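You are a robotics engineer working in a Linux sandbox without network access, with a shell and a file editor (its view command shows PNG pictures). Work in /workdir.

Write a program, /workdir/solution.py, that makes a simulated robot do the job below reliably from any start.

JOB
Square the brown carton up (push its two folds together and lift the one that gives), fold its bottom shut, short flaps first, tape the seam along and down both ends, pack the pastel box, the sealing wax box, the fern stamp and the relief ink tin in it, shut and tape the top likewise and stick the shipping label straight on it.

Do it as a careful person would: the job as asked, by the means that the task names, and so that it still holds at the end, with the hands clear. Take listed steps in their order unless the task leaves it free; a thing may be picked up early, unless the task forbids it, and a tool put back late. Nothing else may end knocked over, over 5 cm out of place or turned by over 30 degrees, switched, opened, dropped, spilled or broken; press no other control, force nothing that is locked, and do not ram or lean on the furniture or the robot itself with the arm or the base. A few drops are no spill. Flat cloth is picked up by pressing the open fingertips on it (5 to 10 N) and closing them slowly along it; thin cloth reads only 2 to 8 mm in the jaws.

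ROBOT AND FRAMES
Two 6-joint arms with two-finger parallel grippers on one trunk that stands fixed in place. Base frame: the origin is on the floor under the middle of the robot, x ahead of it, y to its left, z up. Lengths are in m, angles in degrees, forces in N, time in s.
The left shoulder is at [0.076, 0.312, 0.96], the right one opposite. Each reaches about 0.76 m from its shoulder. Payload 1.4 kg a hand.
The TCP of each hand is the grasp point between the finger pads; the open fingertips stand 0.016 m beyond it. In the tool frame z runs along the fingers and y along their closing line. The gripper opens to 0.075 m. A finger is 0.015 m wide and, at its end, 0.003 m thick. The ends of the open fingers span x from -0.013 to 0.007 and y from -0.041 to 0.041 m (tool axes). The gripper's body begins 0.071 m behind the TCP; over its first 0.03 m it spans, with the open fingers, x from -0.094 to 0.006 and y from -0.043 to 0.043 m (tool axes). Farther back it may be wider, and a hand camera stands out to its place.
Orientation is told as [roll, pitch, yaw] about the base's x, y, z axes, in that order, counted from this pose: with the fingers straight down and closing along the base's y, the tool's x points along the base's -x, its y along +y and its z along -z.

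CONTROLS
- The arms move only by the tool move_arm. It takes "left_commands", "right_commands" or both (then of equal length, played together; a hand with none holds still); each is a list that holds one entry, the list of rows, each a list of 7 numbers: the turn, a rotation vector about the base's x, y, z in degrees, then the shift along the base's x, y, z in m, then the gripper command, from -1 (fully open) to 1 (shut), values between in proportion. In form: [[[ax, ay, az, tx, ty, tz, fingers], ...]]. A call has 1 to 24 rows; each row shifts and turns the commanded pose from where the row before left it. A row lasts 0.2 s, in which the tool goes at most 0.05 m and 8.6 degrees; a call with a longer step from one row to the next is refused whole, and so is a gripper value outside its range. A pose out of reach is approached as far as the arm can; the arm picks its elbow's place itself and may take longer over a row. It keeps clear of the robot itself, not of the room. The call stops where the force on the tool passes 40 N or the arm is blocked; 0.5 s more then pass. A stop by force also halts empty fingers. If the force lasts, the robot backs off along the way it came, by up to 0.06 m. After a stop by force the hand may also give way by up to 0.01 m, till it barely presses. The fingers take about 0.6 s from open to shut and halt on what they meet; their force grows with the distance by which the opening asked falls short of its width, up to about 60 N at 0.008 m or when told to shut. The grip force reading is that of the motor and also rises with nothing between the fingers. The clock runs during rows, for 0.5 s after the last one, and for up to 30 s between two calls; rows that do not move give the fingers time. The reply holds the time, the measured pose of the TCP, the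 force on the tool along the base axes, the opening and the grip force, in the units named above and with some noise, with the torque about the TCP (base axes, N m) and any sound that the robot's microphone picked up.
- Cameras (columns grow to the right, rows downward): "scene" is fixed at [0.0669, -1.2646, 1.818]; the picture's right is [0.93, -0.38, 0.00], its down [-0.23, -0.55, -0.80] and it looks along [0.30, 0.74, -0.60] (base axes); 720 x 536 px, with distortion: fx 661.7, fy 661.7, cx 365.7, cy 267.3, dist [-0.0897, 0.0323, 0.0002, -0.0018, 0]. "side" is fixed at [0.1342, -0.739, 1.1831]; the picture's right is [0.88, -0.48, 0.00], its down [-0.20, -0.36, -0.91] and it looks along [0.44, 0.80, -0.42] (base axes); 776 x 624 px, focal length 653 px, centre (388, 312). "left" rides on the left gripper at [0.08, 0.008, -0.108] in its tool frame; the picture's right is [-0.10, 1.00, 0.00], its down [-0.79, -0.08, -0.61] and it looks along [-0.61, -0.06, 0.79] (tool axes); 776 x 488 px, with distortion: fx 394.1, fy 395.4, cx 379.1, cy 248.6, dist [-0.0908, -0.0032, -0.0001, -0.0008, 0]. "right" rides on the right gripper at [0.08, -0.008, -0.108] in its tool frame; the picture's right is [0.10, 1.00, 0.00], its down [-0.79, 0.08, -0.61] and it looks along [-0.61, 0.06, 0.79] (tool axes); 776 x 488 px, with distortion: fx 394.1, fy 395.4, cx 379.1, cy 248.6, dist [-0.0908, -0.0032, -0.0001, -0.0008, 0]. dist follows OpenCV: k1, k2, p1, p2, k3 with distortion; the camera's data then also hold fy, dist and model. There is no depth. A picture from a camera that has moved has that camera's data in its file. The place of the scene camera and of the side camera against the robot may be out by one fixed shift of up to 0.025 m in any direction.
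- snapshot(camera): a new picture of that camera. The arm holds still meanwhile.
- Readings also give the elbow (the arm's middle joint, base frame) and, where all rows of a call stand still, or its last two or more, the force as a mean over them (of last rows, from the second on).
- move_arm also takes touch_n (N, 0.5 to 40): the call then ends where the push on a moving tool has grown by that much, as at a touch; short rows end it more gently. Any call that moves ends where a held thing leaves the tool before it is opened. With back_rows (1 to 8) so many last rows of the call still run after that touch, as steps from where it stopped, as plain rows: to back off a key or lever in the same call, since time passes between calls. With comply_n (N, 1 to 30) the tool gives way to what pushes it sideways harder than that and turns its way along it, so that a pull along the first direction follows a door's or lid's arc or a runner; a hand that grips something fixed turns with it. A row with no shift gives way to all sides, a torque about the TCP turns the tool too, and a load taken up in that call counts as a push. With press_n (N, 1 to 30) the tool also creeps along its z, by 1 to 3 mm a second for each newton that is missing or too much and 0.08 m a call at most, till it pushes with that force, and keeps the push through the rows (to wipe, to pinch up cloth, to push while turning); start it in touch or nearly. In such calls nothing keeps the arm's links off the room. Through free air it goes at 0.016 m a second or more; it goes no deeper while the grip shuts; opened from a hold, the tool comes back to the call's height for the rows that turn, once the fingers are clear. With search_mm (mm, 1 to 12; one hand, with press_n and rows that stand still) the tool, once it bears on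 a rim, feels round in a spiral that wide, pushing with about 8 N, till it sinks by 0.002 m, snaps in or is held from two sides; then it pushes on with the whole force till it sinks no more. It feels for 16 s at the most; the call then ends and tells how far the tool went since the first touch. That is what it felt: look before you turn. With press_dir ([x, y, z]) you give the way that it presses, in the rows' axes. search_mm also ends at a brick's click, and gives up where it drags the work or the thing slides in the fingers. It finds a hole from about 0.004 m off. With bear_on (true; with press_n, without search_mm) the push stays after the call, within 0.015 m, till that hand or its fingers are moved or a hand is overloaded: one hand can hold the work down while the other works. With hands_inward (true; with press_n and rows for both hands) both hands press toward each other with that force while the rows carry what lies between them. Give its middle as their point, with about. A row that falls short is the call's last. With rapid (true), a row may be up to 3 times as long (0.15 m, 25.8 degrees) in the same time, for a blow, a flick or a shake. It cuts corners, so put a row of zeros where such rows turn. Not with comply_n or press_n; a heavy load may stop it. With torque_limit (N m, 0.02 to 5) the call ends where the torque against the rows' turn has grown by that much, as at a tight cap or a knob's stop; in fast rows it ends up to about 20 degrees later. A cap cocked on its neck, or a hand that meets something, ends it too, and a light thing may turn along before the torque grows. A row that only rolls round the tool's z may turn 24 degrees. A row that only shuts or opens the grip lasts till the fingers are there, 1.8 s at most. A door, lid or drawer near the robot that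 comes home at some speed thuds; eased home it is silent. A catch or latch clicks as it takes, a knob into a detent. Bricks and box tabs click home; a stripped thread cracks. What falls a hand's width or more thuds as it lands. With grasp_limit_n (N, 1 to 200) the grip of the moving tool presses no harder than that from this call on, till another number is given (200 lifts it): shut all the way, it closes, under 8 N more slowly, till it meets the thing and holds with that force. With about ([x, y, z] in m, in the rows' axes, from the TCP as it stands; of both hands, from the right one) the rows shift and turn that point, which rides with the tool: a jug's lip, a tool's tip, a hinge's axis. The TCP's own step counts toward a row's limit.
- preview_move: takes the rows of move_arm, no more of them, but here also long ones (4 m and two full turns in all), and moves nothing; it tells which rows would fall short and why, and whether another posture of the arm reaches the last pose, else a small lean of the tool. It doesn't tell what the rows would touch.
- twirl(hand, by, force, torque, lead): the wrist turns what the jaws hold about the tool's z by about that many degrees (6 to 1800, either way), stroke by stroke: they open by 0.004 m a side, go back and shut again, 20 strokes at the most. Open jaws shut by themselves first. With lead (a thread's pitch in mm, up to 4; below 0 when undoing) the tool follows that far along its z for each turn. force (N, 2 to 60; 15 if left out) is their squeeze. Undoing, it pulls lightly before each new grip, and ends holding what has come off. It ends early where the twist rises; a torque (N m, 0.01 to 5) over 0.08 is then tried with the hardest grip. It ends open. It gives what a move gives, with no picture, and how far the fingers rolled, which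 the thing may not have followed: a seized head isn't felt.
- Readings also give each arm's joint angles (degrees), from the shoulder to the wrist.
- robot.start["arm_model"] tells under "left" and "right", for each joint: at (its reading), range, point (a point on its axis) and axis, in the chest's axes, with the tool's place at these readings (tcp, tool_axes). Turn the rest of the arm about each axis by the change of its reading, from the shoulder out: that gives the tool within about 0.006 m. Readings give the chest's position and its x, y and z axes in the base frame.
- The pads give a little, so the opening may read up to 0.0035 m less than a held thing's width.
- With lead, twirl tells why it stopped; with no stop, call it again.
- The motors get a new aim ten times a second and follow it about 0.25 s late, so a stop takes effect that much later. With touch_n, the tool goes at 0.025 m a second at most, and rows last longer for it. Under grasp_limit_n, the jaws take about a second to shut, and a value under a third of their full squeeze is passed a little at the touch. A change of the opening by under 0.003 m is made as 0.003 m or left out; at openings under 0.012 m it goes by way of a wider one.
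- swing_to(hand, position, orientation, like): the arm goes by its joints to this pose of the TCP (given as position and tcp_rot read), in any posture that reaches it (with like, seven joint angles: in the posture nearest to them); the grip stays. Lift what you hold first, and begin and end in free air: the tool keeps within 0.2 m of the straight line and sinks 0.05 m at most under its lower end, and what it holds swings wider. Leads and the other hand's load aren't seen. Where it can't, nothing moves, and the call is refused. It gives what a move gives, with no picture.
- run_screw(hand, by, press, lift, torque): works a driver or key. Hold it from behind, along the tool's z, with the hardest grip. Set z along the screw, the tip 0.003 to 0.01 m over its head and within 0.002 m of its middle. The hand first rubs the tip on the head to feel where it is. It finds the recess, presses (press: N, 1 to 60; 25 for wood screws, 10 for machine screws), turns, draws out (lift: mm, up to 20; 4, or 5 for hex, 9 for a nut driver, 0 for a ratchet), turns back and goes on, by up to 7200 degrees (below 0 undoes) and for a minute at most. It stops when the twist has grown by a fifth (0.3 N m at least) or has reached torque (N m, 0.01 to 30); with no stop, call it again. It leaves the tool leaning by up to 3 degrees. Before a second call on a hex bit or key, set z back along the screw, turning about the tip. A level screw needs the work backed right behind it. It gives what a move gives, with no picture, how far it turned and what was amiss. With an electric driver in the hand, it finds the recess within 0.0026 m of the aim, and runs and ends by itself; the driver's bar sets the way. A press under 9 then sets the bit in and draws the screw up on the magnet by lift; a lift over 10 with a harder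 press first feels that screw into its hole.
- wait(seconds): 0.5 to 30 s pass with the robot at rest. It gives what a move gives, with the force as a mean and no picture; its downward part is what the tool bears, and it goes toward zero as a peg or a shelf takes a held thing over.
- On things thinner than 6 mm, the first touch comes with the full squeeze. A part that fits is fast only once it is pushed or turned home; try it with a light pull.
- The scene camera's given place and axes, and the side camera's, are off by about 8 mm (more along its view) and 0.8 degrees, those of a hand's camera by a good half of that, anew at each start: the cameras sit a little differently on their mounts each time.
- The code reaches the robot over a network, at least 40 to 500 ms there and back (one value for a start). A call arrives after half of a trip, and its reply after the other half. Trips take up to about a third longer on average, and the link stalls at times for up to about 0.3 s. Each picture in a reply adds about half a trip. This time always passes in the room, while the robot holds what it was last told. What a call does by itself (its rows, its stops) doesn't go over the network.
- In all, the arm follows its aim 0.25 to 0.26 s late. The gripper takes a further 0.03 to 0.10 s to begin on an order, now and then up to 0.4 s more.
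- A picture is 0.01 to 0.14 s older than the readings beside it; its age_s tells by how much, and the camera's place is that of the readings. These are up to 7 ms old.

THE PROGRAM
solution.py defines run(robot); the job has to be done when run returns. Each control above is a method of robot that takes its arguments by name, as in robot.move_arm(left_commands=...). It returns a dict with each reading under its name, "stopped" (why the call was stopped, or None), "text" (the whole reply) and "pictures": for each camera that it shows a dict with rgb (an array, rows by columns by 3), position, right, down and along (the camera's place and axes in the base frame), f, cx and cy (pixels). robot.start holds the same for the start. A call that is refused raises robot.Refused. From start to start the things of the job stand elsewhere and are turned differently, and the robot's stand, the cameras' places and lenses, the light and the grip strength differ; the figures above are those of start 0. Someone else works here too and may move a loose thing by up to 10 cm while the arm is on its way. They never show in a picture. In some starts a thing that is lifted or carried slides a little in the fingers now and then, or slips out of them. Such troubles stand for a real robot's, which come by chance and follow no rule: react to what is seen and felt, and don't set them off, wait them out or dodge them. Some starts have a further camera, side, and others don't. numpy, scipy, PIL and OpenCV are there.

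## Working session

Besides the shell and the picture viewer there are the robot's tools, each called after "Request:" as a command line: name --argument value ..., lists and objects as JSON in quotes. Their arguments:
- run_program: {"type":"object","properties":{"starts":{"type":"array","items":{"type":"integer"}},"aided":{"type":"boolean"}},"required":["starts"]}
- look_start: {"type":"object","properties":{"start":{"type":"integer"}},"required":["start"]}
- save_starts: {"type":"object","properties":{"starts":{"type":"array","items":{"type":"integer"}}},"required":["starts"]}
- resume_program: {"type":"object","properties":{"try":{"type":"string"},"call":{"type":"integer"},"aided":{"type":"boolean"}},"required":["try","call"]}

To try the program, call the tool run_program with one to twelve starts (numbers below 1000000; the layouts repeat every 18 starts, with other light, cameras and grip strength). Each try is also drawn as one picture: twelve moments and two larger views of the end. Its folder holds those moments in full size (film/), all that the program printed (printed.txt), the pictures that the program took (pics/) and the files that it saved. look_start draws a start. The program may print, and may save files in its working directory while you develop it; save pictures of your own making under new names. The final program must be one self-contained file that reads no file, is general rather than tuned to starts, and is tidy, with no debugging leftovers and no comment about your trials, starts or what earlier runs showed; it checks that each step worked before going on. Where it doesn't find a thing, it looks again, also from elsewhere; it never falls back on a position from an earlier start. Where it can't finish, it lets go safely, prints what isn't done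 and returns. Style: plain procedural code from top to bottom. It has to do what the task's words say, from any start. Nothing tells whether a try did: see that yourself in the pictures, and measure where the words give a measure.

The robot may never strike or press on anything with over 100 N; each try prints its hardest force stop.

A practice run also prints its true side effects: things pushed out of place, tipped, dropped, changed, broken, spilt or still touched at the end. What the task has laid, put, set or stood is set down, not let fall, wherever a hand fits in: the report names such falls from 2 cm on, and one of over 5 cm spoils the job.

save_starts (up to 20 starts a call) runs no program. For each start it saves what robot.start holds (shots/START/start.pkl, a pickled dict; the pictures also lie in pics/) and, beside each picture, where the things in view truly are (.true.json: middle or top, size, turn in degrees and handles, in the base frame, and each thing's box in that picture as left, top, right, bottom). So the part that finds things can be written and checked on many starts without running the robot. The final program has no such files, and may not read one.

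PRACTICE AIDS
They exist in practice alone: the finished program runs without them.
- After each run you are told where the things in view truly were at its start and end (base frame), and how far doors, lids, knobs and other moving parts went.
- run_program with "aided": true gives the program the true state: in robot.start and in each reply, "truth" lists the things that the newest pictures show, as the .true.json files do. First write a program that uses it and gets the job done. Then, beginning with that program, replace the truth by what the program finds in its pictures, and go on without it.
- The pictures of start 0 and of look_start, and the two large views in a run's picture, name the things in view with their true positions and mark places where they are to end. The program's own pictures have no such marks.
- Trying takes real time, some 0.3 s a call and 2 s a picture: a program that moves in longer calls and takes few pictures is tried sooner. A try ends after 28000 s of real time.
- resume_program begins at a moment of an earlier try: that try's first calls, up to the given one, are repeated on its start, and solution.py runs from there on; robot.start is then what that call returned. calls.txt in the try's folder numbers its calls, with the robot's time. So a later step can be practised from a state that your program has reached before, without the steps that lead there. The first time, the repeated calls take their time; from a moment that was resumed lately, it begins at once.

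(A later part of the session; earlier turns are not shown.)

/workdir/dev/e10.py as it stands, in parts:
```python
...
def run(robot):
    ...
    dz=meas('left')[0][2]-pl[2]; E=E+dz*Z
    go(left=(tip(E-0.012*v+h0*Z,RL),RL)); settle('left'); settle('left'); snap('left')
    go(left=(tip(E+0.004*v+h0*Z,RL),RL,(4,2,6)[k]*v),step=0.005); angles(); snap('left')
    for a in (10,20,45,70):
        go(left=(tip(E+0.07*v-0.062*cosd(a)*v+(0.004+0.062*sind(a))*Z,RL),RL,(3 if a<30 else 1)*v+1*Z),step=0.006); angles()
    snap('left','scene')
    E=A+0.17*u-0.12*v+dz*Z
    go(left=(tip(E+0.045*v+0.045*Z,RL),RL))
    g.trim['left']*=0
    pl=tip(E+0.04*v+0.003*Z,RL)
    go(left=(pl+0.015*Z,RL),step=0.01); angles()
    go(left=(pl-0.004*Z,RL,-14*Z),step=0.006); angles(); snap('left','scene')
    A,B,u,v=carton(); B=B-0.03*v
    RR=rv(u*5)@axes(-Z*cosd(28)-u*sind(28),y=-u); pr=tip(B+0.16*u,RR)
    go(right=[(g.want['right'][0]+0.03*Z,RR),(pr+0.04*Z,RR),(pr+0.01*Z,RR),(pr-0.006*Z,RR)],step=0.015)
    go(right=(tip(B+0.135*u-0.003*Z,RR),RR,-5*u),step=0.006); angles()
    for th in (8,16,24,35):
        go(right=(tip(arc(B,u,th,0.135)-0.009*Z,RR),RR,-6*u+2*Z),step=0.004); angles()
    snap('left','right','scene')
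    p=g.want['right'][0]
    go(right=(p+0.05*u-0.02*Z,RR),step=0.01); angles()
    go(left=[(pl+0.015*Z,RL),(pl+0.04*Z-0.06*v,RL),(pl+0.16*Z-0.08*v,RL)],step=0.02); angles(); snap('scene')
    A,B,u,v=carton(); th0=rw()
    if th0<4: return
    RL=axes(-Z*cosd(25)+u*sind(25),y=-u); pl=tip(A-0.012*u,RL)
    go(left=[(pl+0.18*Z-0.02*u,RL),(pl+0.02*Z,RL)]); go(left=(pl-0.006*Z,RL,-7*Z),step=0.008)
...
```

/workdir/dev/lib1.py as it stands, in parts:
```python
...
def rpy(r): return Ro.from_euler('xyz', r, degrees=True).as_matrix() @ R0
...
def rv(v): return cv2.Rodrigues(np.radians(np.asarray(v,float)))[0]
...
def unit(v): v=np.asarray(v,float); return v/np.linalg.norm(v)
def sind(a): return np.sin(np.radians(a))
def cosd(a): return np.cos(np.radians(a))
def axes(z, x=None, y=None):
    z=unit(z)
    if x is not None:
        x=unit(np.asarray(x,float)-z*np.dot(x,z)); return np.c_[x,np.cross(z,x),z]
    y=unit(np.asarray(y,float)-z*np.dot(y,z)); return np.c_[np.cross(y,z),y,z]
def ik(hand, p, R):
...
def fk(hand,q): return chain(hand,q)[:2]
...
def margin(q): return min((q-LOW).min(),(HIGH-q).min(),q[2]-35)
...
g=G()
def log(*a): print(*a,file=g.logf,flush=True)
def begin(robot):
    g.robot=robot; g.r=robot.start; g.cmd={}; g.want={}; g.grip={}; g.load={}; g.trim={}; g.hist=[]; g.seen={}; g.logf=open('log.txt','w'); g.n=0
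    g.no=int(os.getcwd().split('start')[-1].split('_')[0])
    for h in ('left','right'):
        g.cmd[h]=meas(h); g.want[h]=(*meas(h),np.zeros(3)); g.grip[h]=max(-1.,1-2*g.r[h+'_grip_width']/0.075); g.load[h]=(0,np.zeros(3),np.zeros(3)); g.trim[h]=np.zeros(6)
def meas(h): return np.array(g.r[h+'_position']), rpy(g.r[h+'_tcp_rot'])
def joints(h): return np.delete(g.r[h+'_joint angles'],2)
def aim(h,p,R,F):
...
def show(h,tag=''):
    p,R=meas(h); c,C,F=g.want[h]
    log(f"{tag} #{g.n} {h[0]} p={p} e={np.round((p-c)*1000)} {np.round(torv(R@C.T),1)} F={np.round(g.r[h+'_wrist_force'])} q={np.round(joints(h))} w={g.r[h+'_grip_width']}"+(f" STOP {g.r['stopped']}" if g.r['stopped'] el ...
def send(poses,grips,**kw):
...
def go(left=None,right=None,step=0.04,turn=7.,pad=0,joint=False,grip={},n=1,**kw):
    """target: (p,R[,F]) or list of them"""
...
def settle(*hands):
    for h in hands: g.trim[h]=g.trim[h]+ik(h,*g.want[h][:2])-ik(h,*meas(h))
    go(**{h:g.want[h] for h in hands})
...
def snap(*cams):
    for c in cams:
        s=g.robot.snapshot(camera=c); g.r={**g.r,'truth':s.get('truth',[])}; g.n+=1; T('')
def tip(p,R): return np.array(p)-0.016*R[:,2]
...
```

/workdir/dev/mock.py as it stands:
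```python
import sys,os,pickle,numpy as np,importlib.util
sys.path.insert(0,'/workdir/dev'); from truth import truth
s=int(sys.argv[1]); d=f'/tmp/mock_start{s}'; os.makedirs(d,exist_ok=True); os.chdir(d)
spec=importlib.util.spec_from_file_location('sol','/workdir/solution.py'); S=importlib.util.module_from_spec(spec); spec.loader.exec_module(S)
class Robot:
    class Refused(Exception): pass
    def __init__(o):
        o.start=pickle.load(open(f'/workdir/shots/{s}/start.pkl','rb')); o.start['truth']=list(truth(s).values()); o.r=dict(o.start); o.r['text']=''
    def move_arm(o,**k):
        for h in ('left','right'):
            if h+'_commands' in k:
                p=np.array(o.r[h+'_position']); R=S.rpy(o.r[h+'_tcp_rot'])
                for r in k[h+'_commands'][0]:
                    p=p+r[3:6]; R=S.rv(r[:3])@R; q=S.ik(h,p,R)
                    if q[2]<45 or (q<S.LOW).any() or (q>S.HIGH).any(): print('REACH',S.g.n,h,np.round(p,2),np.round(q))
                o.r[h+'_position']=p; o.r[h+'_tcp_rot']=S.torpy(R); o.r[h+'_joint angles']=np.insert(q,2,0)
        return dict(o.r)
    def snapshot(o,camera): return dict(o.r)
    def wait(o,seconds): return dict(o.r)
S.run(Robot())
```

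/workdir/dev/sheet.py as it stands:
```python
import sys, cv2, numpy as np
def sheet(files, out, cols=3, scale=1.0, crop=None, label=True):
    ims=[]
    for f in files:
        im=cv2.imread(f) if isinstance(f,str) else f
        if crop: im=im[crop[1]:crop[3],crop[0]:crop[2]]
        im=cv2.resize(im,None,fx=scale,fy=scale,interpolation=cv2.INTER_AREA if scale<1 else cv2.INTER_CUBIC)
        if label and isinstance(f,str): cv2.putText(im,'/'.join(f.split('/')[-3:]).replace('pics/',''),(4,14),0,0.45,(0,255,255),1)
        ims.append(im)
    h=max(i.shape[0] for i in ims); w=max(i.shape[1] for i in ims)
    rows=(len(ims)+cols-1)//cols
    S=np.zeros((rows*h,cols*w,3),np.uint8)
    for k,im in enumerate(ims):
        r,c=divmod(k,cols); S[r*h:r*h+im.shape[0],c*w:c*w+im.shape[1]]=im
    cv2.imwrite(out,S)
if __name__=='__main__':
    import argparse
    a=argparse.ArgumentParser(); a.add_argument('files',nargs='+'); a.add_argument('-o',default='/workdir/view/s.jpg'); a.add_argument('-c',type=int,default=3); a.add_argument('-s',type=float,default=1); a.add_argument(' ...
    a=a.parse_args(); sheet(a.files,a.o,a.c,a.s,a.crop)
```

```bash
cd /workdir; cat >> dev/lib1.py <<'E'
from scipy.optimize import least_squares
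def parts(th):
    """name -> (wall middle, along, outward) in the carton's frame (origin: middle of the front wall's inner face; x=u, y=v, z=n)"""
    e=np.array([cosd(th),0,sind(th)]); m=np.array([-sind(th),0,cosd(th)])
    return {'front':(0*X,X,-Z),'right':(0.105*X+0.07*e,e,-m),'back':(0.14*e,-X,Z),'left':(-0.105*X+0.07*e,-e,m)}
def state():
    tr=[t for t in g.r.get('truth',[]) if t['name'].startswith('brown carton') and 'centre' in t]
    w=[t['now'] if 'back' not in t['name'] else 180-t['now'] for t in tr if t['name'].endswith('wall')]
    th=np.mean(w) if w else g.th; g.th=th; W=parts(th); L=[]; M=[]; g.fl={}
    for t in tr:
        k=t['name'].split()[2:] or ['front','wall']; c,a,o=W[k[0]]; c=c+0.00175*o
        if k[1]=='wall':
            L.append(c); M.append(t['centre'])
            if 'axis' in t: L.append(c-0.1*Y); M.append(np.array(t['centre'])+0.1*np.array(t['axis']))
        else:
            s=Y if k[1]=='top' else -Y; p=c+s*(0.0507 if k[0] in('front','back') else 0.0467); g.fl[k[0][0]+k[1][0]]=t['now']
            L+=[p,p+0.0356*(s*cosd(t['now'])-o*sind(t['now']))]; M+=[t['pivot'],t['centre']]
    L=np.array(L); M=np.array(M); R=Ro.align_vectors(M-M.mean(0),L-L.mean(0))[0].as_matrix()
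    return M.mean(0)-R@L.mean(0),R,th
def angles():
    o,R,th=state(); log('     ',f'th={th:.0f}',' '.join(f'{k}={a:.0f}' for k,a in sorted(g.fl.items()) if abs(a)>1.5),o,'u',np.round(R[:,0],2),'v',np.round(R[:,1],2))
def carton():
    o,R,th=state(); u=unit(R[:,0]*[1,1,0]); o[2]=0.72
    return o-0.105*u,o+0.105*u,u,np.cross(Z,u)
E
cat > dev/e11.py <<'E'
def rw(): return state()[2]
def arc(B,u,th,r=0.14): return B+r*cosd(th)*u+(0.0035+r*sind(th))*Z
def run(robot):
    begin(robot)
    for h in g.load: g.load[h]=(0,np.zeros(3),np.array([0,0,0.014]))
    A,B,u,v=carton()
    RR=rv(u*5)@axes(-Z*cosd(22)-u*sind(22),y=-u)
    RL=axes(-Z*cosd(32)+v*sind(32)+0.15*u,y=v)
    pr=tip(B+0.08*u+0.02*v+0.012*Z,RR)
    for k,(x0,f) in enumerate(((0.235,4),(0.175,4),(0.235,7),(0.175,7))):
        A,B,u,v=carton()
        E=A+x0*u-0.121*v
        pl=tip(E-0.012*v,RL)
        if k==0:
            go(left=[(pl+0.14*Z,RL),(pl+0.02*Z,RL)],right=[(pr+0.10*Z,RR),(pr+0.02*Z,RR)],grip={'left':1,'right':1})
            go(right=(pr-0.004*Z,RR,-14*Z),step=0.006)
        else: go(left=[(pl+0.05*Z,RL),(pl+0.02*Z,RL)])
        go(left=(pl-0.004*Z,RL,-5*Z),step=0.006)
        go(left=(pl-0.004*Z+0.012*v,RL,-5*Z+f*v),step=0.004); angles()
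        dz=meas('left')[0][2]-pl[2]; E=E+dz*Z
        for dh in (-0.008,-0.002,0.004,0.010):
            go(left=(tip(E+0.003*v+dh*Z,RL),RL,f*v),n=3); angles()
            if dh==0.004: snap('left')
        for a in (12,20,45,70):
            go(left=(tip(E+0.07*v-0.064*cosd(a)*v+(0.004+0.064*sind(a))*Z,RL),RL,(f if a<30 else 1)*v+1*Z),step=0.004); angles()
            if g.fl['bb']>-3 and a>15: break
        if g.fl['bb']<-20: break
    else: return
    snap('left','scene')
    A,B,u,v=carton()
    E=A+0.17*u-0.12*v+dz*Z
    go(left=(tip(E+0.045*v+0.045*Z,RL),RL))
E
python3 - <<'E'
s=open('/workdir/dev/e10.py').read()
open('/workdir/dev/e11.py','a').write(s[s.index("    g.trim['left']*=0"):].replace("-6*u+2*Z","-6*u").replace("for th in (8,16,24,35)","for th in (5,10,16,24,35)"))
E
cat dev/lib1.py dev/e11.py > solution.py; python3 dev/mock.py 0 | awk '{print $1,$2,$3}' | uniq -c; head -8 /tmp/mock_start0/log.txt
```

```text
   TEXT ['']
 #1 l p=[ 0.362 -0.132  0.753] e=[-0.  0. -0.] [0. 0. 0.] F=[-0. -0.  0.] q=[ 63.  53.  88.   8. 104. -49.] w=0.075
 #1 r p=[ 0.489 -0.248  0.767] e=[0. 0. 0.] [ 0.  0. -0.] F=[-1.  0.  0.] q=[-2. 47. 92. 29. 71. 20.] w=0.075
   TEXT ['']
 #2 r p=[ 0.454 -0.264  0.702] e=[-35. -15. -41.] [-5.6  6.8  0.4] F=[-1.  0.  0.] q=[-2. 54. 94. 26. 77. 19.] w=0.075
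   TEXT ['']
 #3 l p=[ 0.346 -0.112  0.703] e=[-16.  19. -26.] [ 4.   4.2 -0.3] F=[-0. -0.  0.] q=[ 63.  58.  89.   8. 102. -49.] w=0.075
   TEXT ['']
```

Request:
run_program --starts '[0]' --aided true

```text
start 0: the program ran to its end; ended at 73 s after 43 calls; force stops 3, the hardest at 40 N; side effects: order carton back is still touched; picture: runs/012_start0/film.png
truly, at the start (base frame, m): brown carton middle [0.54, -0.063, 0.722], turned -111.0 degrees; pastel box middle [0.405, 0.252, 0.731], turned -26.0 degrees; brown carton inside top [0.498, -0.047, 0.793], turned -111.0 degrees; sealing wax box middle [0.414, 0.148, 0.73], turned -4.0 degrees; fern stamp middle [0.572, 0.229, 0.732], turned -149.0 degrees; relief ink tin middle [0.535, 0.124, 0.737], turned 62.0 degrees; shipping label middle [0.703, 0.185, 0.795], turned -78.0 degrees; brown carton back bottom flap middle [0.409, -0.163, 0.731], turned to 0.0 degrees (shut 90.0, open 0.0); brown carton front bottom flap middle [0.459, -0.032, 0.722], turned to 0.0 degrees (shut 90.0, open 0.0); brown carton right bottom flap middle [0.4, -0.197, 0.724], turned to -0.0 degrees (shut 90.0, open 0.0); brown carton left bottom flap middle [0.476, -0.001, 0.728], turned to 0.0 degrees (shut 90.0, open 0.0); brown carton back wall middle [0.489, -0.194, 0.731], turned to 178.0 degrees (shut 90.0, open 0.0); brown carton right wall middle [0.477, -0.227, 0.724], turned to 2.0 degrees (shut 90.0, open 0.0); brown carton left wall middle [0.553, -0.031, 0.728], turned to 2.0 degrees (shut 90.0, open 0.0); brown carton back top flap middle [0.57, -0.225, 0.731], turned to 0.0 degrees (shut 90.0, open 0.0); brown carton right top flap middle [0.554, -0.256, 0.724], turned to -0.0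 degrees (shut 90.0, open 0.0)
truly, at the end (base frame, m): brown carton middle [0.617, -0.122, 0.723], turned -128.0 degrees; pastel box middle [0.405, 0.252, 0.731], turned -26.0 degrees; brown carton inside top [0.581, -0.095, 0.795], turned -128.0 degrees; sealing wax box middle [0.414, 0.148, 0.73], turned -4.0 degrees; fern stamp middle [0.572, 0.229, 0.732], turned -149.0 degrees; relief ink tin middle [0.535, 0.124, 0.737], turned 62.0 degrees; shipping label middle [0.703, 0.185, 0.795], turned -78.0 degrees; brown carton right wall middle [0.509, -0.26, 0.723], turned to 2.0 degrees (shut 90.0, open 0.0); brown carton back wall middle [0.531, -0.232, 0.73], turned to 178.0 degrees (shut 90.0, open 0.0); brown carton right bottom flap middle [0.444, -0.209, 0.723], turned to 0.2 degrees (shut 90.0, open 0.0); brown carton back bottom flap middle [0.463, -0.179, 0.73], turned to 0.0 degrees (shut 90.0, open 0.0); brown carton front bottom flap middle [0.549, -0.069, 0.723], turned to -0.0 degrees (shut 90.0, open 0.0); brown carton right top flap middle [0.574, -0.311, 0.724], turned to 0.7 degrees (shut 90.0, open 0.0); brown carton left bottom flap middle [0.573, -0.044, 0.73], turned to 0.0 degrees (shut 90.0, open 0.0); brown carton back top flap middle [0.599, -0.285, 0.73], turned to -0.3 degrees (shut 90.0, open 0.0); brown carton left wall middle [0.638, -0.094, 0.73], turned to 2.0 degrees (shut 90.0, open 0.0)
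truly, parts that move: brown carton back bottom flap turns from 90 (shut) to 0 (open) degrees: 0 at the start, -8.6 to 0.2 on the way, 0 at the end; brown carton front bottom flap turns from 90 (shut) to 0 (open) degrees: 0 at the start, 0 to 0 on the way, -0 at the end; brown carton right bottom flap turns from 90 (shut) to 0 (open) degrees: -0 at the start, -0 to 0.2 on the way, 0.2 at the end; brown carton left bottom flap turns from 90 (shut) to 0 (open) degrees: 0 at the start, 0 to 0 on the way, 0 at the end; brown carton back wall turns from 90 (shut) to 0 (open) degrees: 178 at the start, 176.7 to 178 on the way, 178 at the end; brown carton right wall turns from 90 (shut) to 0 (open) degrees: 2 at the start, 2 to 3.3 on the way, 2 at the end; brown carton left wall turns from 90 (shut) to 0 (open) degrees: 2 at the start, 2 to 3.3 on the way, 2 at the end; brown carton back top flap turns from 90 (shut) to 0 (open) degrees: 0 at the start, -0.4 to 0 on the way, -0.3 at the end
```

```bash
cd /workdir; dev/lg2 runs/012_start0/log.txt 130 | sed 's/ u \[.*//' | head -70; python3 dev/sheet.py runs/012_start0/pics/0[1-9]*_left.png runs/012_start0/film/0[258]*.png -c 4 -s 0.6 -o view/b.jpg
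```

```text
 #1 l p=[365 -134 763] e=[3 -2 9] [-0.6 -0.3 0.9] F=[1 -1 1]
 #1 r p=[492 -249 772] e=[4 -0 6] [-0.6 -0.4 -0.2] F=[-1 1 3]
 #2 r p=[477 -253 743] e=[-12 -4 0] [-1.9 2.6 0.2] F=[-1 -0 16]
 #3 l p=[359 -128 744] e=[-3 4 15] [0.7 0.8 0.4] F=[-4 5 12]
 #4 l p=[363 -126 744] e=[-11 10 15] [2.6 0.7 0.8] F=[-12 10 16]
 th=2 [0.54 -064 727]
 #5 l p=[379 -132 748] e=[3 5 12] [0.2 -1.1 1.3] F=[-6 8 1]
 th=2 [543 -065 727]
 #6 l p=[379 -132 749] e=[3 5 6] [0.3 -0.9 1.3] F=[-5 7 2]
 th=2 [543 -065 727]
 #7 l p=[379 -132 749] e=[3 5 1] [0.3 -0.9 1.3] F=[-4 2 -1]
 th=2 [543 -065 727]
 #9 l p=[379 -132 0.75 ] e=[3 5 -4] [0.3 -0.9 1.3] F=[-2 3 -1]
 th=2 [544 -065 727]
 #10 l p=[0.38 -132 753] e=[0 6 -9] [1.2 -0.3 0.8] F=[-4 3 -1]
 th=2 bb=-3 [544 -065 727]
 #11 l p=[381 -133 756] e=[-2 7 -14] [1.5 -0 0.8] F=[-4 2 -3]
 th=2 bb=-5 [544 -065 727]
 #12 l p=[392 -0.14 777] e=[-4 5 -16] [1.3 1.2 0.5] F=[0 -0 -3]
 th=2 [545 -065 727]
 #13 l p=[392 -079 764] e=[4 -5 10] [-1 -1 0.4] F=[1 -3 1]
 #14 l p=[383 -072 743] e=[-5 2 14] [0.9 0.7 0.1] F=[-4 5 14]
 #15 l p=[386 -072 744] e=[-13 7 14] [2.5 1.2 0.2] F=[-14 9 18]
 th=2 [545 -065 727]
 TEXT ['stops so far: 1, the hardest at 40 N', 'stopped in row 3 (left hand): the force on the tool passed its limit at 40 N (the 
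 #16 l p=[391 -075 749] e=[-11 5 13] [1.8 0.1 0.7] F=[-1 -0 2] w=0099 STOP 3 (left hand): the force on the tool passed its limit a
 th=2 [545 -064 727]
 #17 l p=[418 -085 755] e=[16 -5 13] [-2.4 -3.4 1.1] F=[-2 2 0]
 th=2 [568 -0.08 727]
 #18 l p=[418 -085 756] e=[16 -5 8] [-2.6 -3.4 1 ] F=[1 -1 -2]
 th=2 [568 -0.08 727]
 #20 l p=[418 -086 757] e=[16 -6 4] [-2.6 -3.4 1 ] F=[-1 1 -2]
 th=2 [568 -0.08 727]
 #21 l p=[424 -0.09 0.77 ] e=[18 -9 10] [-3 -4 0.8] F=[-0 -0 -2]
 th=2 [568 -0.08 727]
 #22 l p=[427 -092 778] e=[18 -10 9] [-3.1 -4.2 0.8] F=[0 -0 -2]
 th=2 [568 -0.08 727]
 #23 l p=[381 -126 755] e=[-1 2 1] [0.2 0.7 -0.5] F=[-2 2 1]
 #24 l p=[379 -124 745] e=[-4 5 15] [1.6 0.5 -0.1] F=[-5 5 13]
 TEXT ['stops so far: 2, the hardest at 40 N', 'stopped in row 3 (left hand): the force on the tool passed its limit at 40 N (the 
 #25 l p=[389 -133 748] e=[-5 1 18] [0.8 -1 0.5] F=[-1 0 2] STOP 3 (left hand): the force on the tool passed its limit at 40 N (th
 th=2 [568 -0.08 727]
 #26 l p=[417 -0.14 754] e=[21 -4 14] [-2.9 -3.7 1.4] F=[-3 5 -1]
 th=2 bb=-3 [594 -097 728]
 #27 l p=[417 -0.14 755] e=[21 -4 9] [-2.9 -3.8 1.4] F=[-1 1 -2]
 th=2 bb=-3 [595 -097 728]
 #28 l p=[417 -0.14 755] e=[21 -5 3] [-2.9 -3.8 1.4] F=[-0 1 -3]
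 th=2 bb=-3 [595 -097 728]
 #30 l p=[417 -0.14 758] e=[21 -5 1] [-2.9 -3.8 1.4] F=[-0 -1 -4]
 th=2 bb=-5 [595 -098 728]
 #31 l p=[418 -0.14 765] e=[18 -3 -0] [-2.2 -3.5 1.2] F=[1 -3 -5]
 th=2 bb=-8 [596 -098 729]
 #32 l p=[0.43 -154 797] e=[28 -16 24] [-5.8 -5.8 1.2] F=[1 0 -1]
 th=2 [597 -098 726]
 #33 l p=[441 -078 0.76 ] e=[1 2 7] [-0.3 -0.1 0.4] F=[-4 3 3]
 #34 l p=[435 -075 744] e=[-5 6 14] [1.3 0.9 0.4] F=[-6 3 13]
 TEXT ['stops so far: 3, the hardest at 40 N', 'stopped in row 3 (left hand): the force on the tool passed its limit at 40 N (the 
 #35 l p=[439 -076 747] e=[-12 11 17] [2.3 0.8 0.6] F=[0 -1 1] STOP 3 (left hand): the force on the tool passed its limit at 40 N 
 th=2 [597 -098 727]
 #36 l p=[473 -0.1 755] e=[20 -11 16] [-4.1 -4.6 0.4] F=[-4 3 1]
 th=2 [619 -122 728]
 #37 l p=[473 -0.1 756] e=[20 -12 11] [-4 -4.5 0.3] F=[-2 0 -2]
 th=2 [619 -122 729]
 #38 l p=[473 -0.1 757] e=[20 -12 6] [-4 -4.5 0.4] F=[1 -0 -3]
 th=2 bb=-2 [619 -122 729]
 #40 l p=[473 -0.1 761] e=[20 -12 4] [-4.1 -4.6 0.3] F=[-0 -2 -3]
 th=2 bb=-5 [619 -123 729]
 #41 l p=[474 -0.1 766] e=[18 -9 2] [-3.3 -4 0.3] F=[-2 2 -3]
 th=3 bb=-7 [619 -123 729]
 #42 l p=[476 -0.1 0.77 ] e=[17 -8 -2] [-3.1 -3.5 0.3] F=[-1 1 -5]
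```

View /workdir/view/b.jpg

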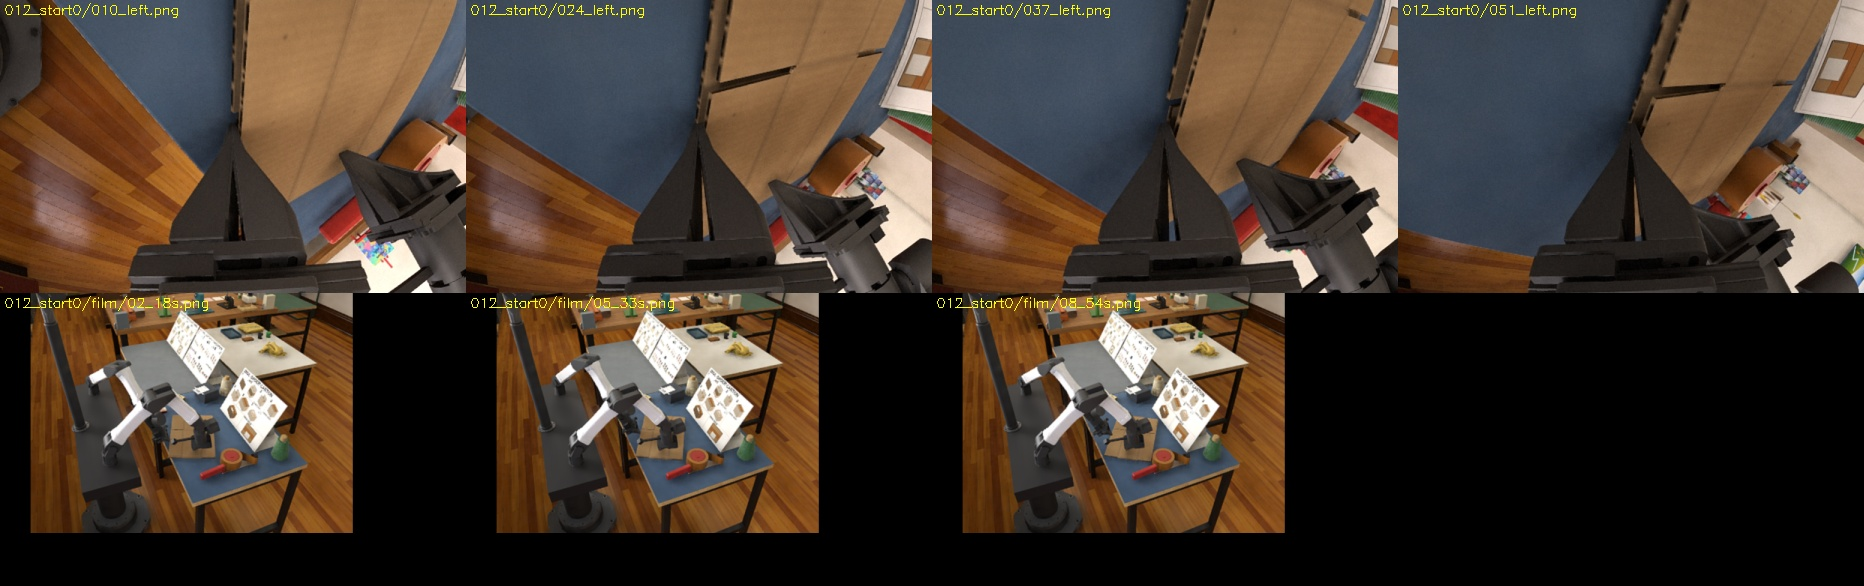

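```bash
cd /workdir; cat > dev/e12.py <<'E'
def rw(): return state()[2]
def arc(B,u,th,r=0.14): return B+r*cosd(th)*u+(0.0035+r*sind(th))*Z
def run(robot):
    begin(robot)
    for h in g.load: g.load[h]=(0,np.zeros(3),np.array([0,0,0.014]))
    A,B,u,v=carton()
    RR=axes(-Z*cosd(38)-u*sind(38)+0.1*v,y=-u)
    RL=axes(-Z*cosd(22)+v*sind(22)+0.15*u,y=v)
    E=A+0.122*u-0.121*v
    pl=tip(E-0.015*v,RL); pr=tip(B+0.16*u-0.09*v,RR)
    go(left=[(pl+0.14*Z,RL),(pl+0.025*Z,RL)],right=[(pr+0.14*Z,RR),(pr+0.025*Z,RR)],grip={'left':1,'right':1})
    go(left=(pl-0.008*Z,RL),right=(pr-0.008*Z,RR),step=0.006)
    dl=meas('left')[0][2]-pl[2]; dr=meas('right')[0][2]-pr[2]; pl=pl+dl*Z; log(dl,dr)
    go(left=(pl+0.007*Z,RL),right=(pr+(dr+0.02)*Z,RR)); settle('left'); settle('left')
    go(left=(pl+0.007*Z+0.024*v,RL),step=0.004); angles(); snap('left')
    go(left=(pl-0.008*Z+0.028*v,RL),step=0.003); angles(); log('height',meas('left')[0][2]-pl[2])
    pl=meas('left')[0]
    go(left=(pl-0.006*Z,RL,-16*Z),n=5); angles(); snap('left')
    A,B,u,v=carton(); B=B-0.104*v+dr*Z
    go(right=(tip(B+0.15*u+0.002*Z,RR),RR),step=0.006); settle('right'); settle('right')
    go(right=(tip(B+0.13*u+0.001*Z,RR),RR),step=0.004); angles()
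    go(right=(tip(B+0.13*u+0.001*Z,RR),RR,-6*u),n=4); angles(); snap('right')
    for th in (6,10,14,18,24,32,40,50):
        go(right=(tip(arc(B,u,th,0.133)-0.008*Z,RR),RR,-7*u+min(th/6,4)*Z),step=0.004); angles()
        if th in (14,32): snap('left','scene')
        if th>=18 and rw()<4: return
    for th in (60,75,90,100,110,118):
        go(right=(tip(arc(B,u,th,0.135)-0.008*Z,RR),RR,-5*u+2*cosd(th)*Z),step=0.006); angles()
    snap('left','right','scene','side')
    go(right=(g.want['right'][0]+0.12*u,RR),step=0.015); angles()
    g.r=g.robot.wait(seconds=3); angles()
    go(left=[(pl+0.01*Z,RL),(pl+0.04*Z-0.06*v,RL)],step=0.02); angles(); snap('scene','side')
E
cat dev/lib1.py dev/e12.py > solution.py; python3 dev/mock.py 0 | awk '{print $1,$2,$3}' | uniq -c
```

```text
(no output)
```

Request:
run_program --starts '[0]' --aided true

```text
start 0: the program ran to its end; ended at 36 s after 22 calls; force stops 0; side effects: order carton left bottom is still touched; order carton right bottom is still touched; picture: runs/013_start0/film.png
truly, at the start (base frame, m): brown carton middle [0.54, -0.063, 0.722], turned -111.0 degrees; pastel box middle [0.405, 0.252, 0.731], turned -26.0 degrees; brown carton inside top [0.498, -0.047, 0.793], turned -111.0 degrees; sealing wax box middle [0.414, 0.148, 0.73], turned -4.0 degrees; fern stamp middle [0.572, 0.229, 0.732], turned -149.0 degrees; relief ink tin middle [0.535, 0.124, 0.737], turned 62.0 degrees; shipping label middle [0.703, 0.185, 0.795], turned -78.0 degrees; brown carton back bottom flap middle [0.409, -0.163, 0.731], turned to 0.0 degrees (shut 90.0, open 0.0); brown carton front bottom flap middle [0.459, -0.032, 0.722], turned to 0.0 degrees (shut 90.0, open 0.0); brown carton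 right bottom flap middle [0.4, -0.197, 0.724], turned to -0.0 degrees (shut 90.0, open 0.0); brown carton left bottom flap middle [0.476, -0.001, 0.728], turned to 0.0 degrees (shut 90.0, open 0.0); brown carton back wall middle [0.489, -0.194, 0.731], turned to 178.0 degrees (shut 90.0, open 0.0); brown carton right wall middle [0.477, -0.227, 0.724], turned to 2.0 degrees (shut 90.0, open 0.0); brown carton left wall middle [0.553, -0.031, 0.728], turned to 2.0 degrees (shut 90.0, open 0.0); brown carton back top flap middle [0.57, -0.225, 0.731], turned to 0.0 degrees (shut 90.0, open 0.0); brown carton right top flap middle [0.554, -0.256, 0.724], turned to -0.0 degrees (shut 90.0, open 0.0)
truly, at the end (base frame, m): pastel box middle [0.405, 0.252, 0.731], turned -26.0 degrees; brown carton inside top [0.502, -0.045, 0.801], turned -112.0 degrees; sealing wax box middle [0.414, 0.148, 0.73], turned -4.0 degrees; fern stamp middle [0.572, 0.229, 0.732], turned -149.0 degrees; relief ink tin middle [0.535, 0.124, 0.737], turned 62.0 degrees; shipping label middle [0.703, 0.185, 0.795], turned -78.0 degrees; brown carton front bottom flap middle [0.461, -0.031, 0.727], turned to -6.0 degrees (shut 90.0, open 0.0); brown carton left bottom flap middle [0.478, 0.0, 0.732], turned to 6.2 degrees (shut 90.0, open 0.0); brown carton right bottom flap middle [0.401, -0.195, 0.742], turned to 7.1 degrees (shut 90.0, open 0.0); brown carton back bottom flap middle [0.41, -0.161, 0.747], turned to -7.1 degrees (shut 90.0, open 0.0); brown carton left wall middle [0.554, -0.03, 0.733], turned to 2.0 degrees (shut 90.0, open 0.0); brown carton right wall middle [0.477, -0.226, 0.735], turned to 2.0 degrees (shut 90.0, open 0.0); brown carton back wall middle [0.49, -0.193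, 0.74], turned to 178.0 degrees (shut 90.0, open 0.0); brown carton front top flap middle [0.621, -0.094, 0.725], turned to 0.3 degrees (shut 90.0, open 0.0); brown carton left top flap middle [0.631, -0.06, 0.731], turned to 0.0 degrees (shut 90.0, open 0.0); brown carton right top flap middle [0.553, -0.256, 0.732], turned to -0.0 degrees (shut 90.0, open 0.0)
truly, parts that move: brown carton back bottom flap turns from 90 (shut) to 0 (open) degrees: 0 at the start, -7.1 to 0 on the way, -7.1 at the end; brown carton front bottom flap turns from 90 (shut) to 0 (open) degrees: 0 at the start, -6 to 0 on the way, -6 at the end; brown carton right bottom flap turns from 90 (shut) to 0 (open) degrees: -0 at the start, -0 to 7.1 on the way, 7.1 at the end; brown carton left bottom flap turns from 90 (shut) to 0 (open) degrees: 0 at the start, 0 to 6.2 on the way, 6.2 at the end; brown carton back wall turns from 90 (shut) to 0 (open) degrees: 178 at the start, 178 to 178 on the way, 178 at the end; brown carton right wall turns from 90 (shut) to 0 (open) degrees: 2 at the start, 2 to 2 on the way, 2 at the end; brown carton left wall turns from 90 (shut) to 0 (open) degrees: 2 at the start, 2 to 2 on the way, 2 at the end; brown carton back top flap turns from 90 (shut) to 0 (open) degrees: 0 at the start, 0 to 0 on the way, 0 at the end
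```

```bash
cd /workdir; r=$(ls -d runs/* | tail -1); dev/lg2 $r/log.txt 130 | head -70; python3 dev/sheet.py $r/pics/0{0[1-9],[1-9]?}_*.png -c 4 -s 0.6 -o view/b.jpg
```

```text
 #1 l p=[406 -027 769] e=[3 -1 10] [-0.4 -0.7 1.2] F=[2 -2 0]
 #1 r p=[0.36 -289 759] e=[4 -3 2] [-0.7 -0.1 -0.1] F=[0 0 2]
 #2 l p=[405 -026 744] e=[3 -0 17] [-0.3 -0.8 0.9] F=[-3 4 7]
 #2 r p=[358 -288 735] e=[2 -1 10] [0.6 -0.2 -0.3] F=[-4 -2 9]
009129186886821627 00245439990201457
 #3 l p=[404 -025 746] e=[2 1 -5] [-0 -0.6 0.8] F=[1 0 -1]
 #3 r p=[357 -286 754] e=[1 0 -1] [0.6 -0.1 -0.1] F=[2 -1 -2]
 #4 l p=[0.4 -024 0.75 ] e=[-2 2 -1] [0.5 0.7 0 ] F=[2 -1 -3]
 #5 l p=[0.4 -024 0.75 ] e=[-2 2 -1] [0.4 0.6 0 ] F=[-2 1 0]
 #6 l p=[424 -038 763] e=[-0 -4 12] [-0.8 -0.8 -0.1] F=[-5 5 2]
 th=2 [0.54 -064 724] u [-0.36 -0.93 -0 ] v [0.93 -0.36 -0 ]
 #8 l p=[427 -039 755] e=[-1 -3 19] [-0.3 -0.6 -0 ] F=[-4 4 4]
 th=2 [541 -065 724] u [-0.36 -0.93 -0 ] v [0.93 -0.36 -0 ]
height 01090000000000002
 #9 l p=[423 -038 751] e=[-5 0 2] [-0.1 0.6 -0.4] F=[1 -2 13]
 th=2 [541 -065 724] u [-0.36 -0.93 -0 ] v [0.93 -0.36 -0 ]
 #11 r p=[0.35 -275 742] e=[3 -2 5] [0.4 -0.6 0.2] F=[1 -1 2]
 #12 r p=[347 -273 737] e=[-0 1 0] [0.1 -0.3 -0.1] F=[1 -2 2]
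 #13 r p=[346 -273 736] e=[-1 0 -1] [-0.2 -0.1 -0.1] F=[-1 0 1]
 #14 r p=[0.35 -258 734] e=[-4 -4 -2] [-0.8 0.9 -0.1] F=[-1 -1 2]
 th=2 [541 -065 724] u [-0.36 -0.93 -0 ] v [0.93 -0.36 -0 ]
 #15 r p=[0.35 -257 734] e=[-4 -2 -2] [-0.4 1.1 -0.3] F=[-5 -6 3]
 th=2 [541 -065 724] u [-0.36 -0.93 -0 ] v [0.93 -0.36 -0 ]
 #17 r p=[0.35 -257 736] e=[-3 0 -9] [-0.4 1.1 -0.4] F=[-2 -6 -6]
 th=2 bb=-2 rb=2 [541 -065 724] u [-0.36 -0.93 -0 ] v [0.93 -0.36 -0 ]
 #18 r p=[351 -256 744] e=[-3 -1 -10] [-0.8 1 -0.3] F=[1 -8 -9]
 th=2 bb=-5 fb=-4 lb=4 rb=6 [541 -065 726] u [-0.36 -0.93 -0 ] v [0.93 -0.36 -0.02]
 #19 r p=[0.35 -256 751] e=[-5 -2 -12] [-1.3 1.3 -0.3] F=[0 -6 -9]
 th=2 bb=-7 fb=-6 lb=6 rb=7 [541 -064 728] u [-0.36 -0.93 0.01] v [0.93 -0.36 -0.03]
 #22 r p=[349 -253 758] e=[-6 -2 -13] [-1.1 1.6 -0 ] F=[-2 -5 -8]
 th=2 bb=-7 fb=-6 lb=6 rb=7 [541 -063 0.73 ] u [-0.37 -0.93 0.02] v [0.93 -0.37 -0.03]
```

View /workdir/view/b.jpg

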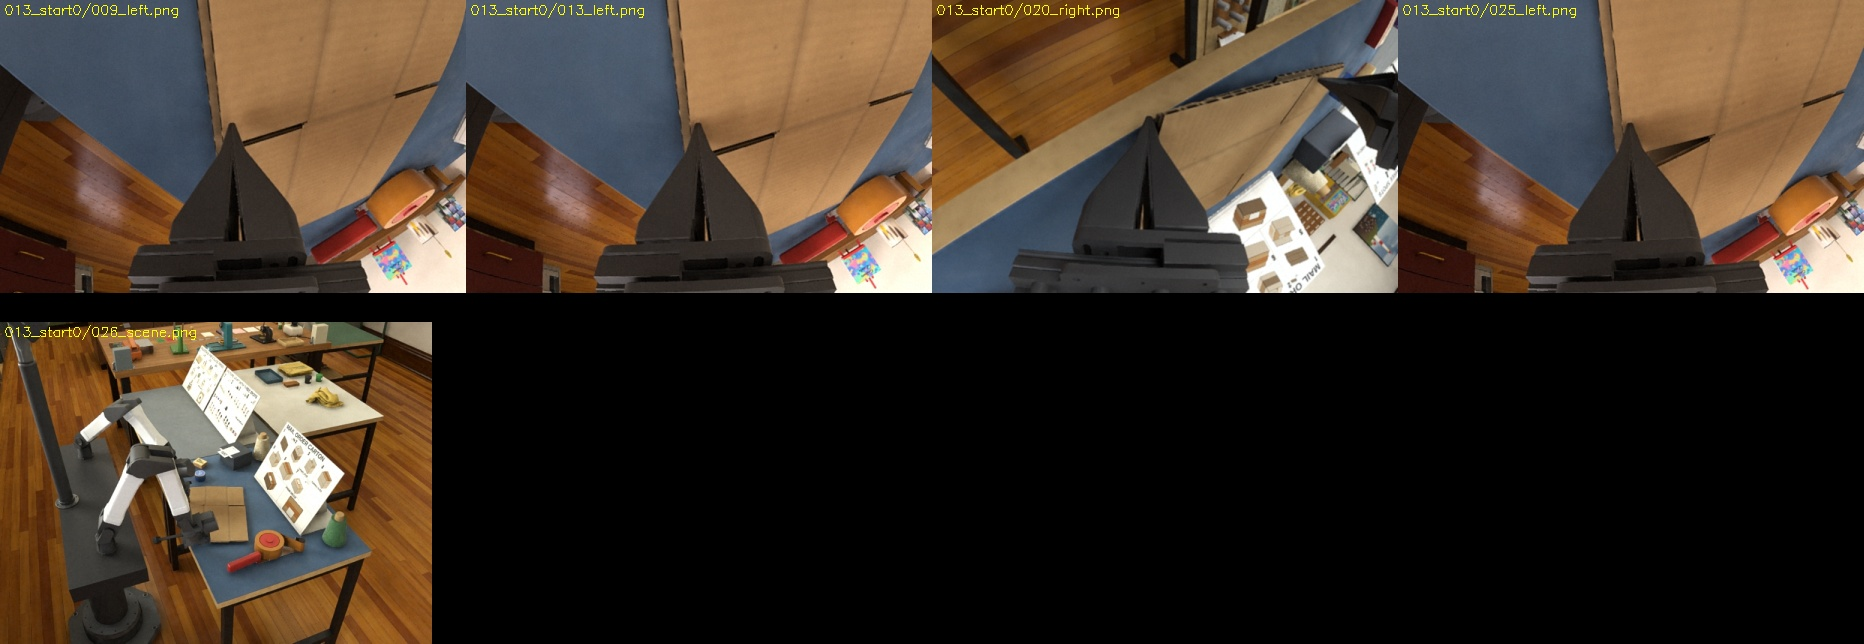

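```bash
cd /workdir; cat > dev/fric.py <<'E'
import sys,glob,pickle; sys.path.insert(0,'/workdir/dev')
from lib1 import *
rows=[]
for f in sorted(glob.glob('/workdir/runs/*/hist.pkl')):
    H=pickle.load(open(f,'rb')); s=int(f.split('start')[1].split('/')[0])
    for i in range(1,len(H)):
        r,c=H[i][:2]; r0,c0=H[i-1][:2]
        if r['stopped']: continue
        for h in ('left','right'):
            if len(H[i])>2 and H[i][2][h][0]>0: continue
            q=np.delete(r[h+'_joint angles'],2); q0=np.delete(r0[h+'_joint angles'],2); qc=ik(h,*c[h])
            if r[h+'_position'][2]<0.757 or np.linalg.norm(r[h+'_wrist_force'])>9: continue
            if np.abs(q-q0).max()<0.15 or margin(qc)<3: continue
            p,R=np.array(r[h+'_position']),rpy(r[h+'_tcp_rot'])
            rows.append(np.r_[s,h=='right',q-q0,q-qc,q,ik(h,p,R)-q])
A=np.array(rows); print(len(A)); print('ik-q',A[:,20:26].mean(0),A[:,20:26].std(0))
im=np.full((700,1500,3),255,np.uint8)
for j in range(6):
    ox,oy=(j%3)*500+250,(j//3)*350+175
    cv2.line(im,(ox-240,oy),(ox+240,oy),(0,0,0)); cv2.line(im,(ox,oy-170),(ox,oy+170),(0,0,0)); cv2.putText(im,f'q{j+1}',(ox-240,oy-150),0,0.6,(0,0,0))
    for k in (-2,-1,1,2): cv2.line(im,(ox-240,oy+60*k),(ox+240,oy+60*k),(210,210,210))
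    for a in A:
        cv2.circle(im,(int(ox+np.arcsinh(a[2+j])*50),int(oy-np.clip(a[8+j],-2.8,2.8)*60)),2,(0,0,255) if a[1] else (255,0,0),-1)
cv2.imwrite('/workdir/view/b.png',im)
E
python3 dev/fric.py
```

```text
165
ik-q [-0.004 -0.013  0.004  0.021 -0.005 -0.011] [0.036 0.051 0.079 0.075 0.043 0.051]
```

View /workdir/view/b.png

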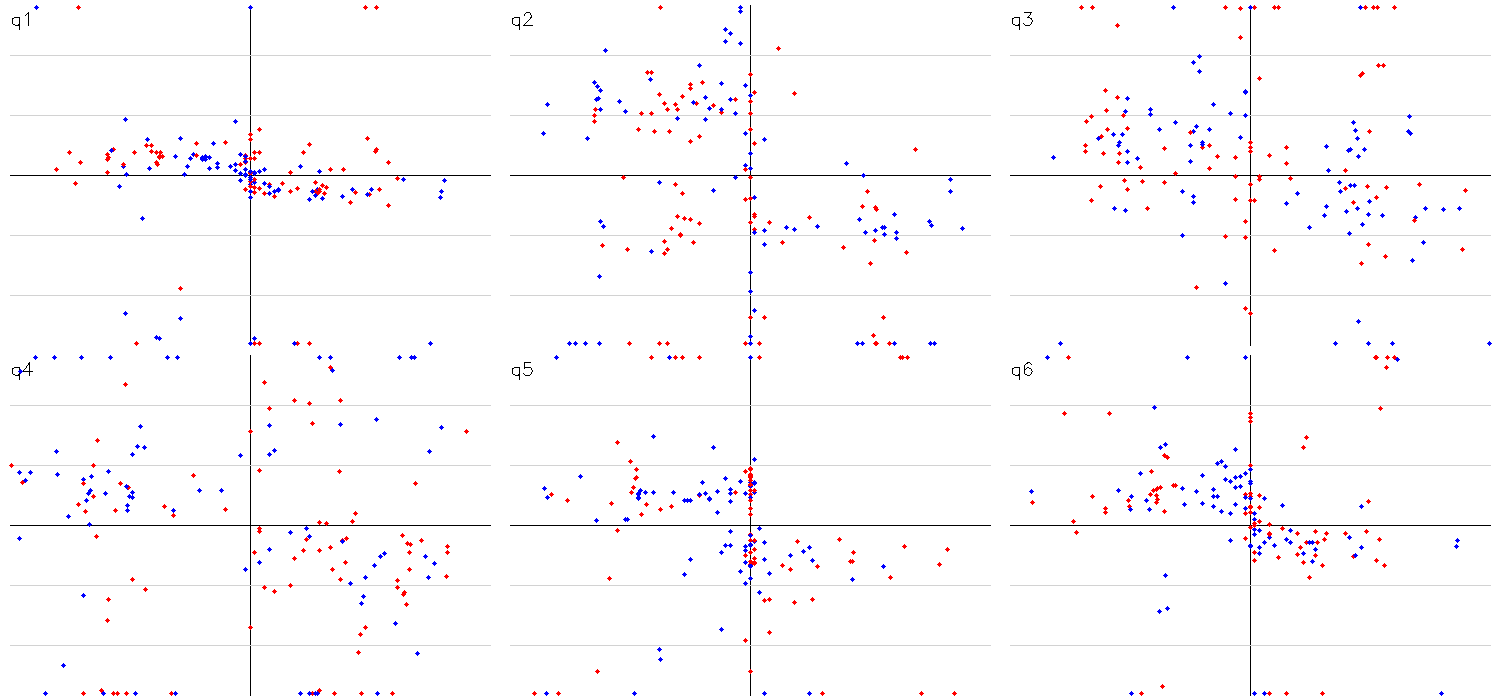

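```bash
cd /workdir; python3 - <<'E'
s=open('dev/e12.py').read()
a=s.index("    RL=axes"); b=s.index("    A,B,u,v=carton(); B=B-0.104")
new='''    RL=axes(-Z*cosd(4)-v*sind(4)+0.15*u,y=v)
    E=A+0.122*u-0.121*v
    pl=tip(E-0.020*v,RL); pr=tip(B+0.16*u-0.09*v,RR)
    go(left=[(pl+0.14*Z,RL),(pl+0.025*Z,RL)],right=[(pr+0.14*Z,RR),(pr+0.025*Z,RR)],grip={'left':1,'right':1})
    go(left=(pl-0.008*Z,RL),right=(pr-0.008*Z,RR),step=0.006)
    dl=meas('left')[0][2]-pl[2]; dr=meas('right')[0][2]-pr[2]; pl=pl+dl*Z; log(dl,dr)
    go(left=(pl+0.009*Z,RL),right=(pr+(dr+0.02)*Z,RR)); settle('left'); settle('left')
    for w in (0.5,0.2,0,-0.2,-0.4,-0.6,-0.8,-1): go(grip={'left':w})
    angles(); snap('left')
    go(left=(pl-0.010*Z+0.002*v,RL),step=0.003); angles(); log('height',meas('left')[0][2]-pl[2])
    pl=meas('left')[0]; g.load['left']=(0,np.zeros(3),np.array([0,0.038,0.014]))
    go(left=(pl-0.006*Z,RL,-22*Z),n=5); angles(); snap('left')
'''
s=s[:a]+new+s[b:]
s=s.replace("if th>=18 and rw()<4","if th>=32 and rw()<4").replace("    for th in (60,75,90,100,110,118):","    for th in ():")
s=s.replace("    begin(robot)\n","    begin(robot)\n    if g.no: return ident()\n")
s+='''
def ident():
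    rng=np.random.default_rng(g.no); A,B,u,v=carton(); mid=A+0.175*u; rec=[]
    for k in range(14):
        P={}
        for h,sg in (('left',1),('right',-1)):
            while True:
                p=np.array([rng.uniform(0.30,0.48),-0.08+sg*rng.uniform(0.17,0.36),rng.uniform(0.86,1.02)])
                z=unit([rng.uniform(-0.3,0.7),rng.uniform(-0.5,0.5),-1]); t=mid+[0.05,0,0]+rng.normal(0,0.07,3)*[1,1,0]
                R=rv(z*rng.uniform(-30,30))@axes(z,x=p-t); q=ik(h,p,R); eye=p+R@[0.08,0,-0.108]
                if margin(q)>14 and unit(t-eye)@(R@[-0.61,0,0.79])>cosd(22) and eye[0]>0.27: break
            P[h]=(p,R)
        go(**P,joint=True)
        for h in P: g.robot.snapshot(camera=h); rec.append((h,len(g.hist)-1))
        Q={h:ik(h,*P[h]) for h in P}
        for i in range(7):
            go(**{h:fk(h,Q[h]+rng.normal(0,(0.7,1.5,2.5)[k%3],6)) for h in P},n=(1,4)[k%2])
            if i==3 and k<4: go(**{h:g.want[h] for h in P},n=8)
        if k%3==2:
            for h in P: g.robot.snapshot(camera=h); rec.append((h,len(g.hist)-1))
    pickle.dump(rec,open('rec.pkl','wb'))
'''
open('dev/e13.py','w').write(s)
E
cat dev/lib1.py dev/e13.py > solution.py; for s in 0 2 7; do timeout 100 python3 dev/mock.py $s | awk '{print $1,$2,$3}' | uniq -c; done
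```

```text
      1 REACH 0 left
```

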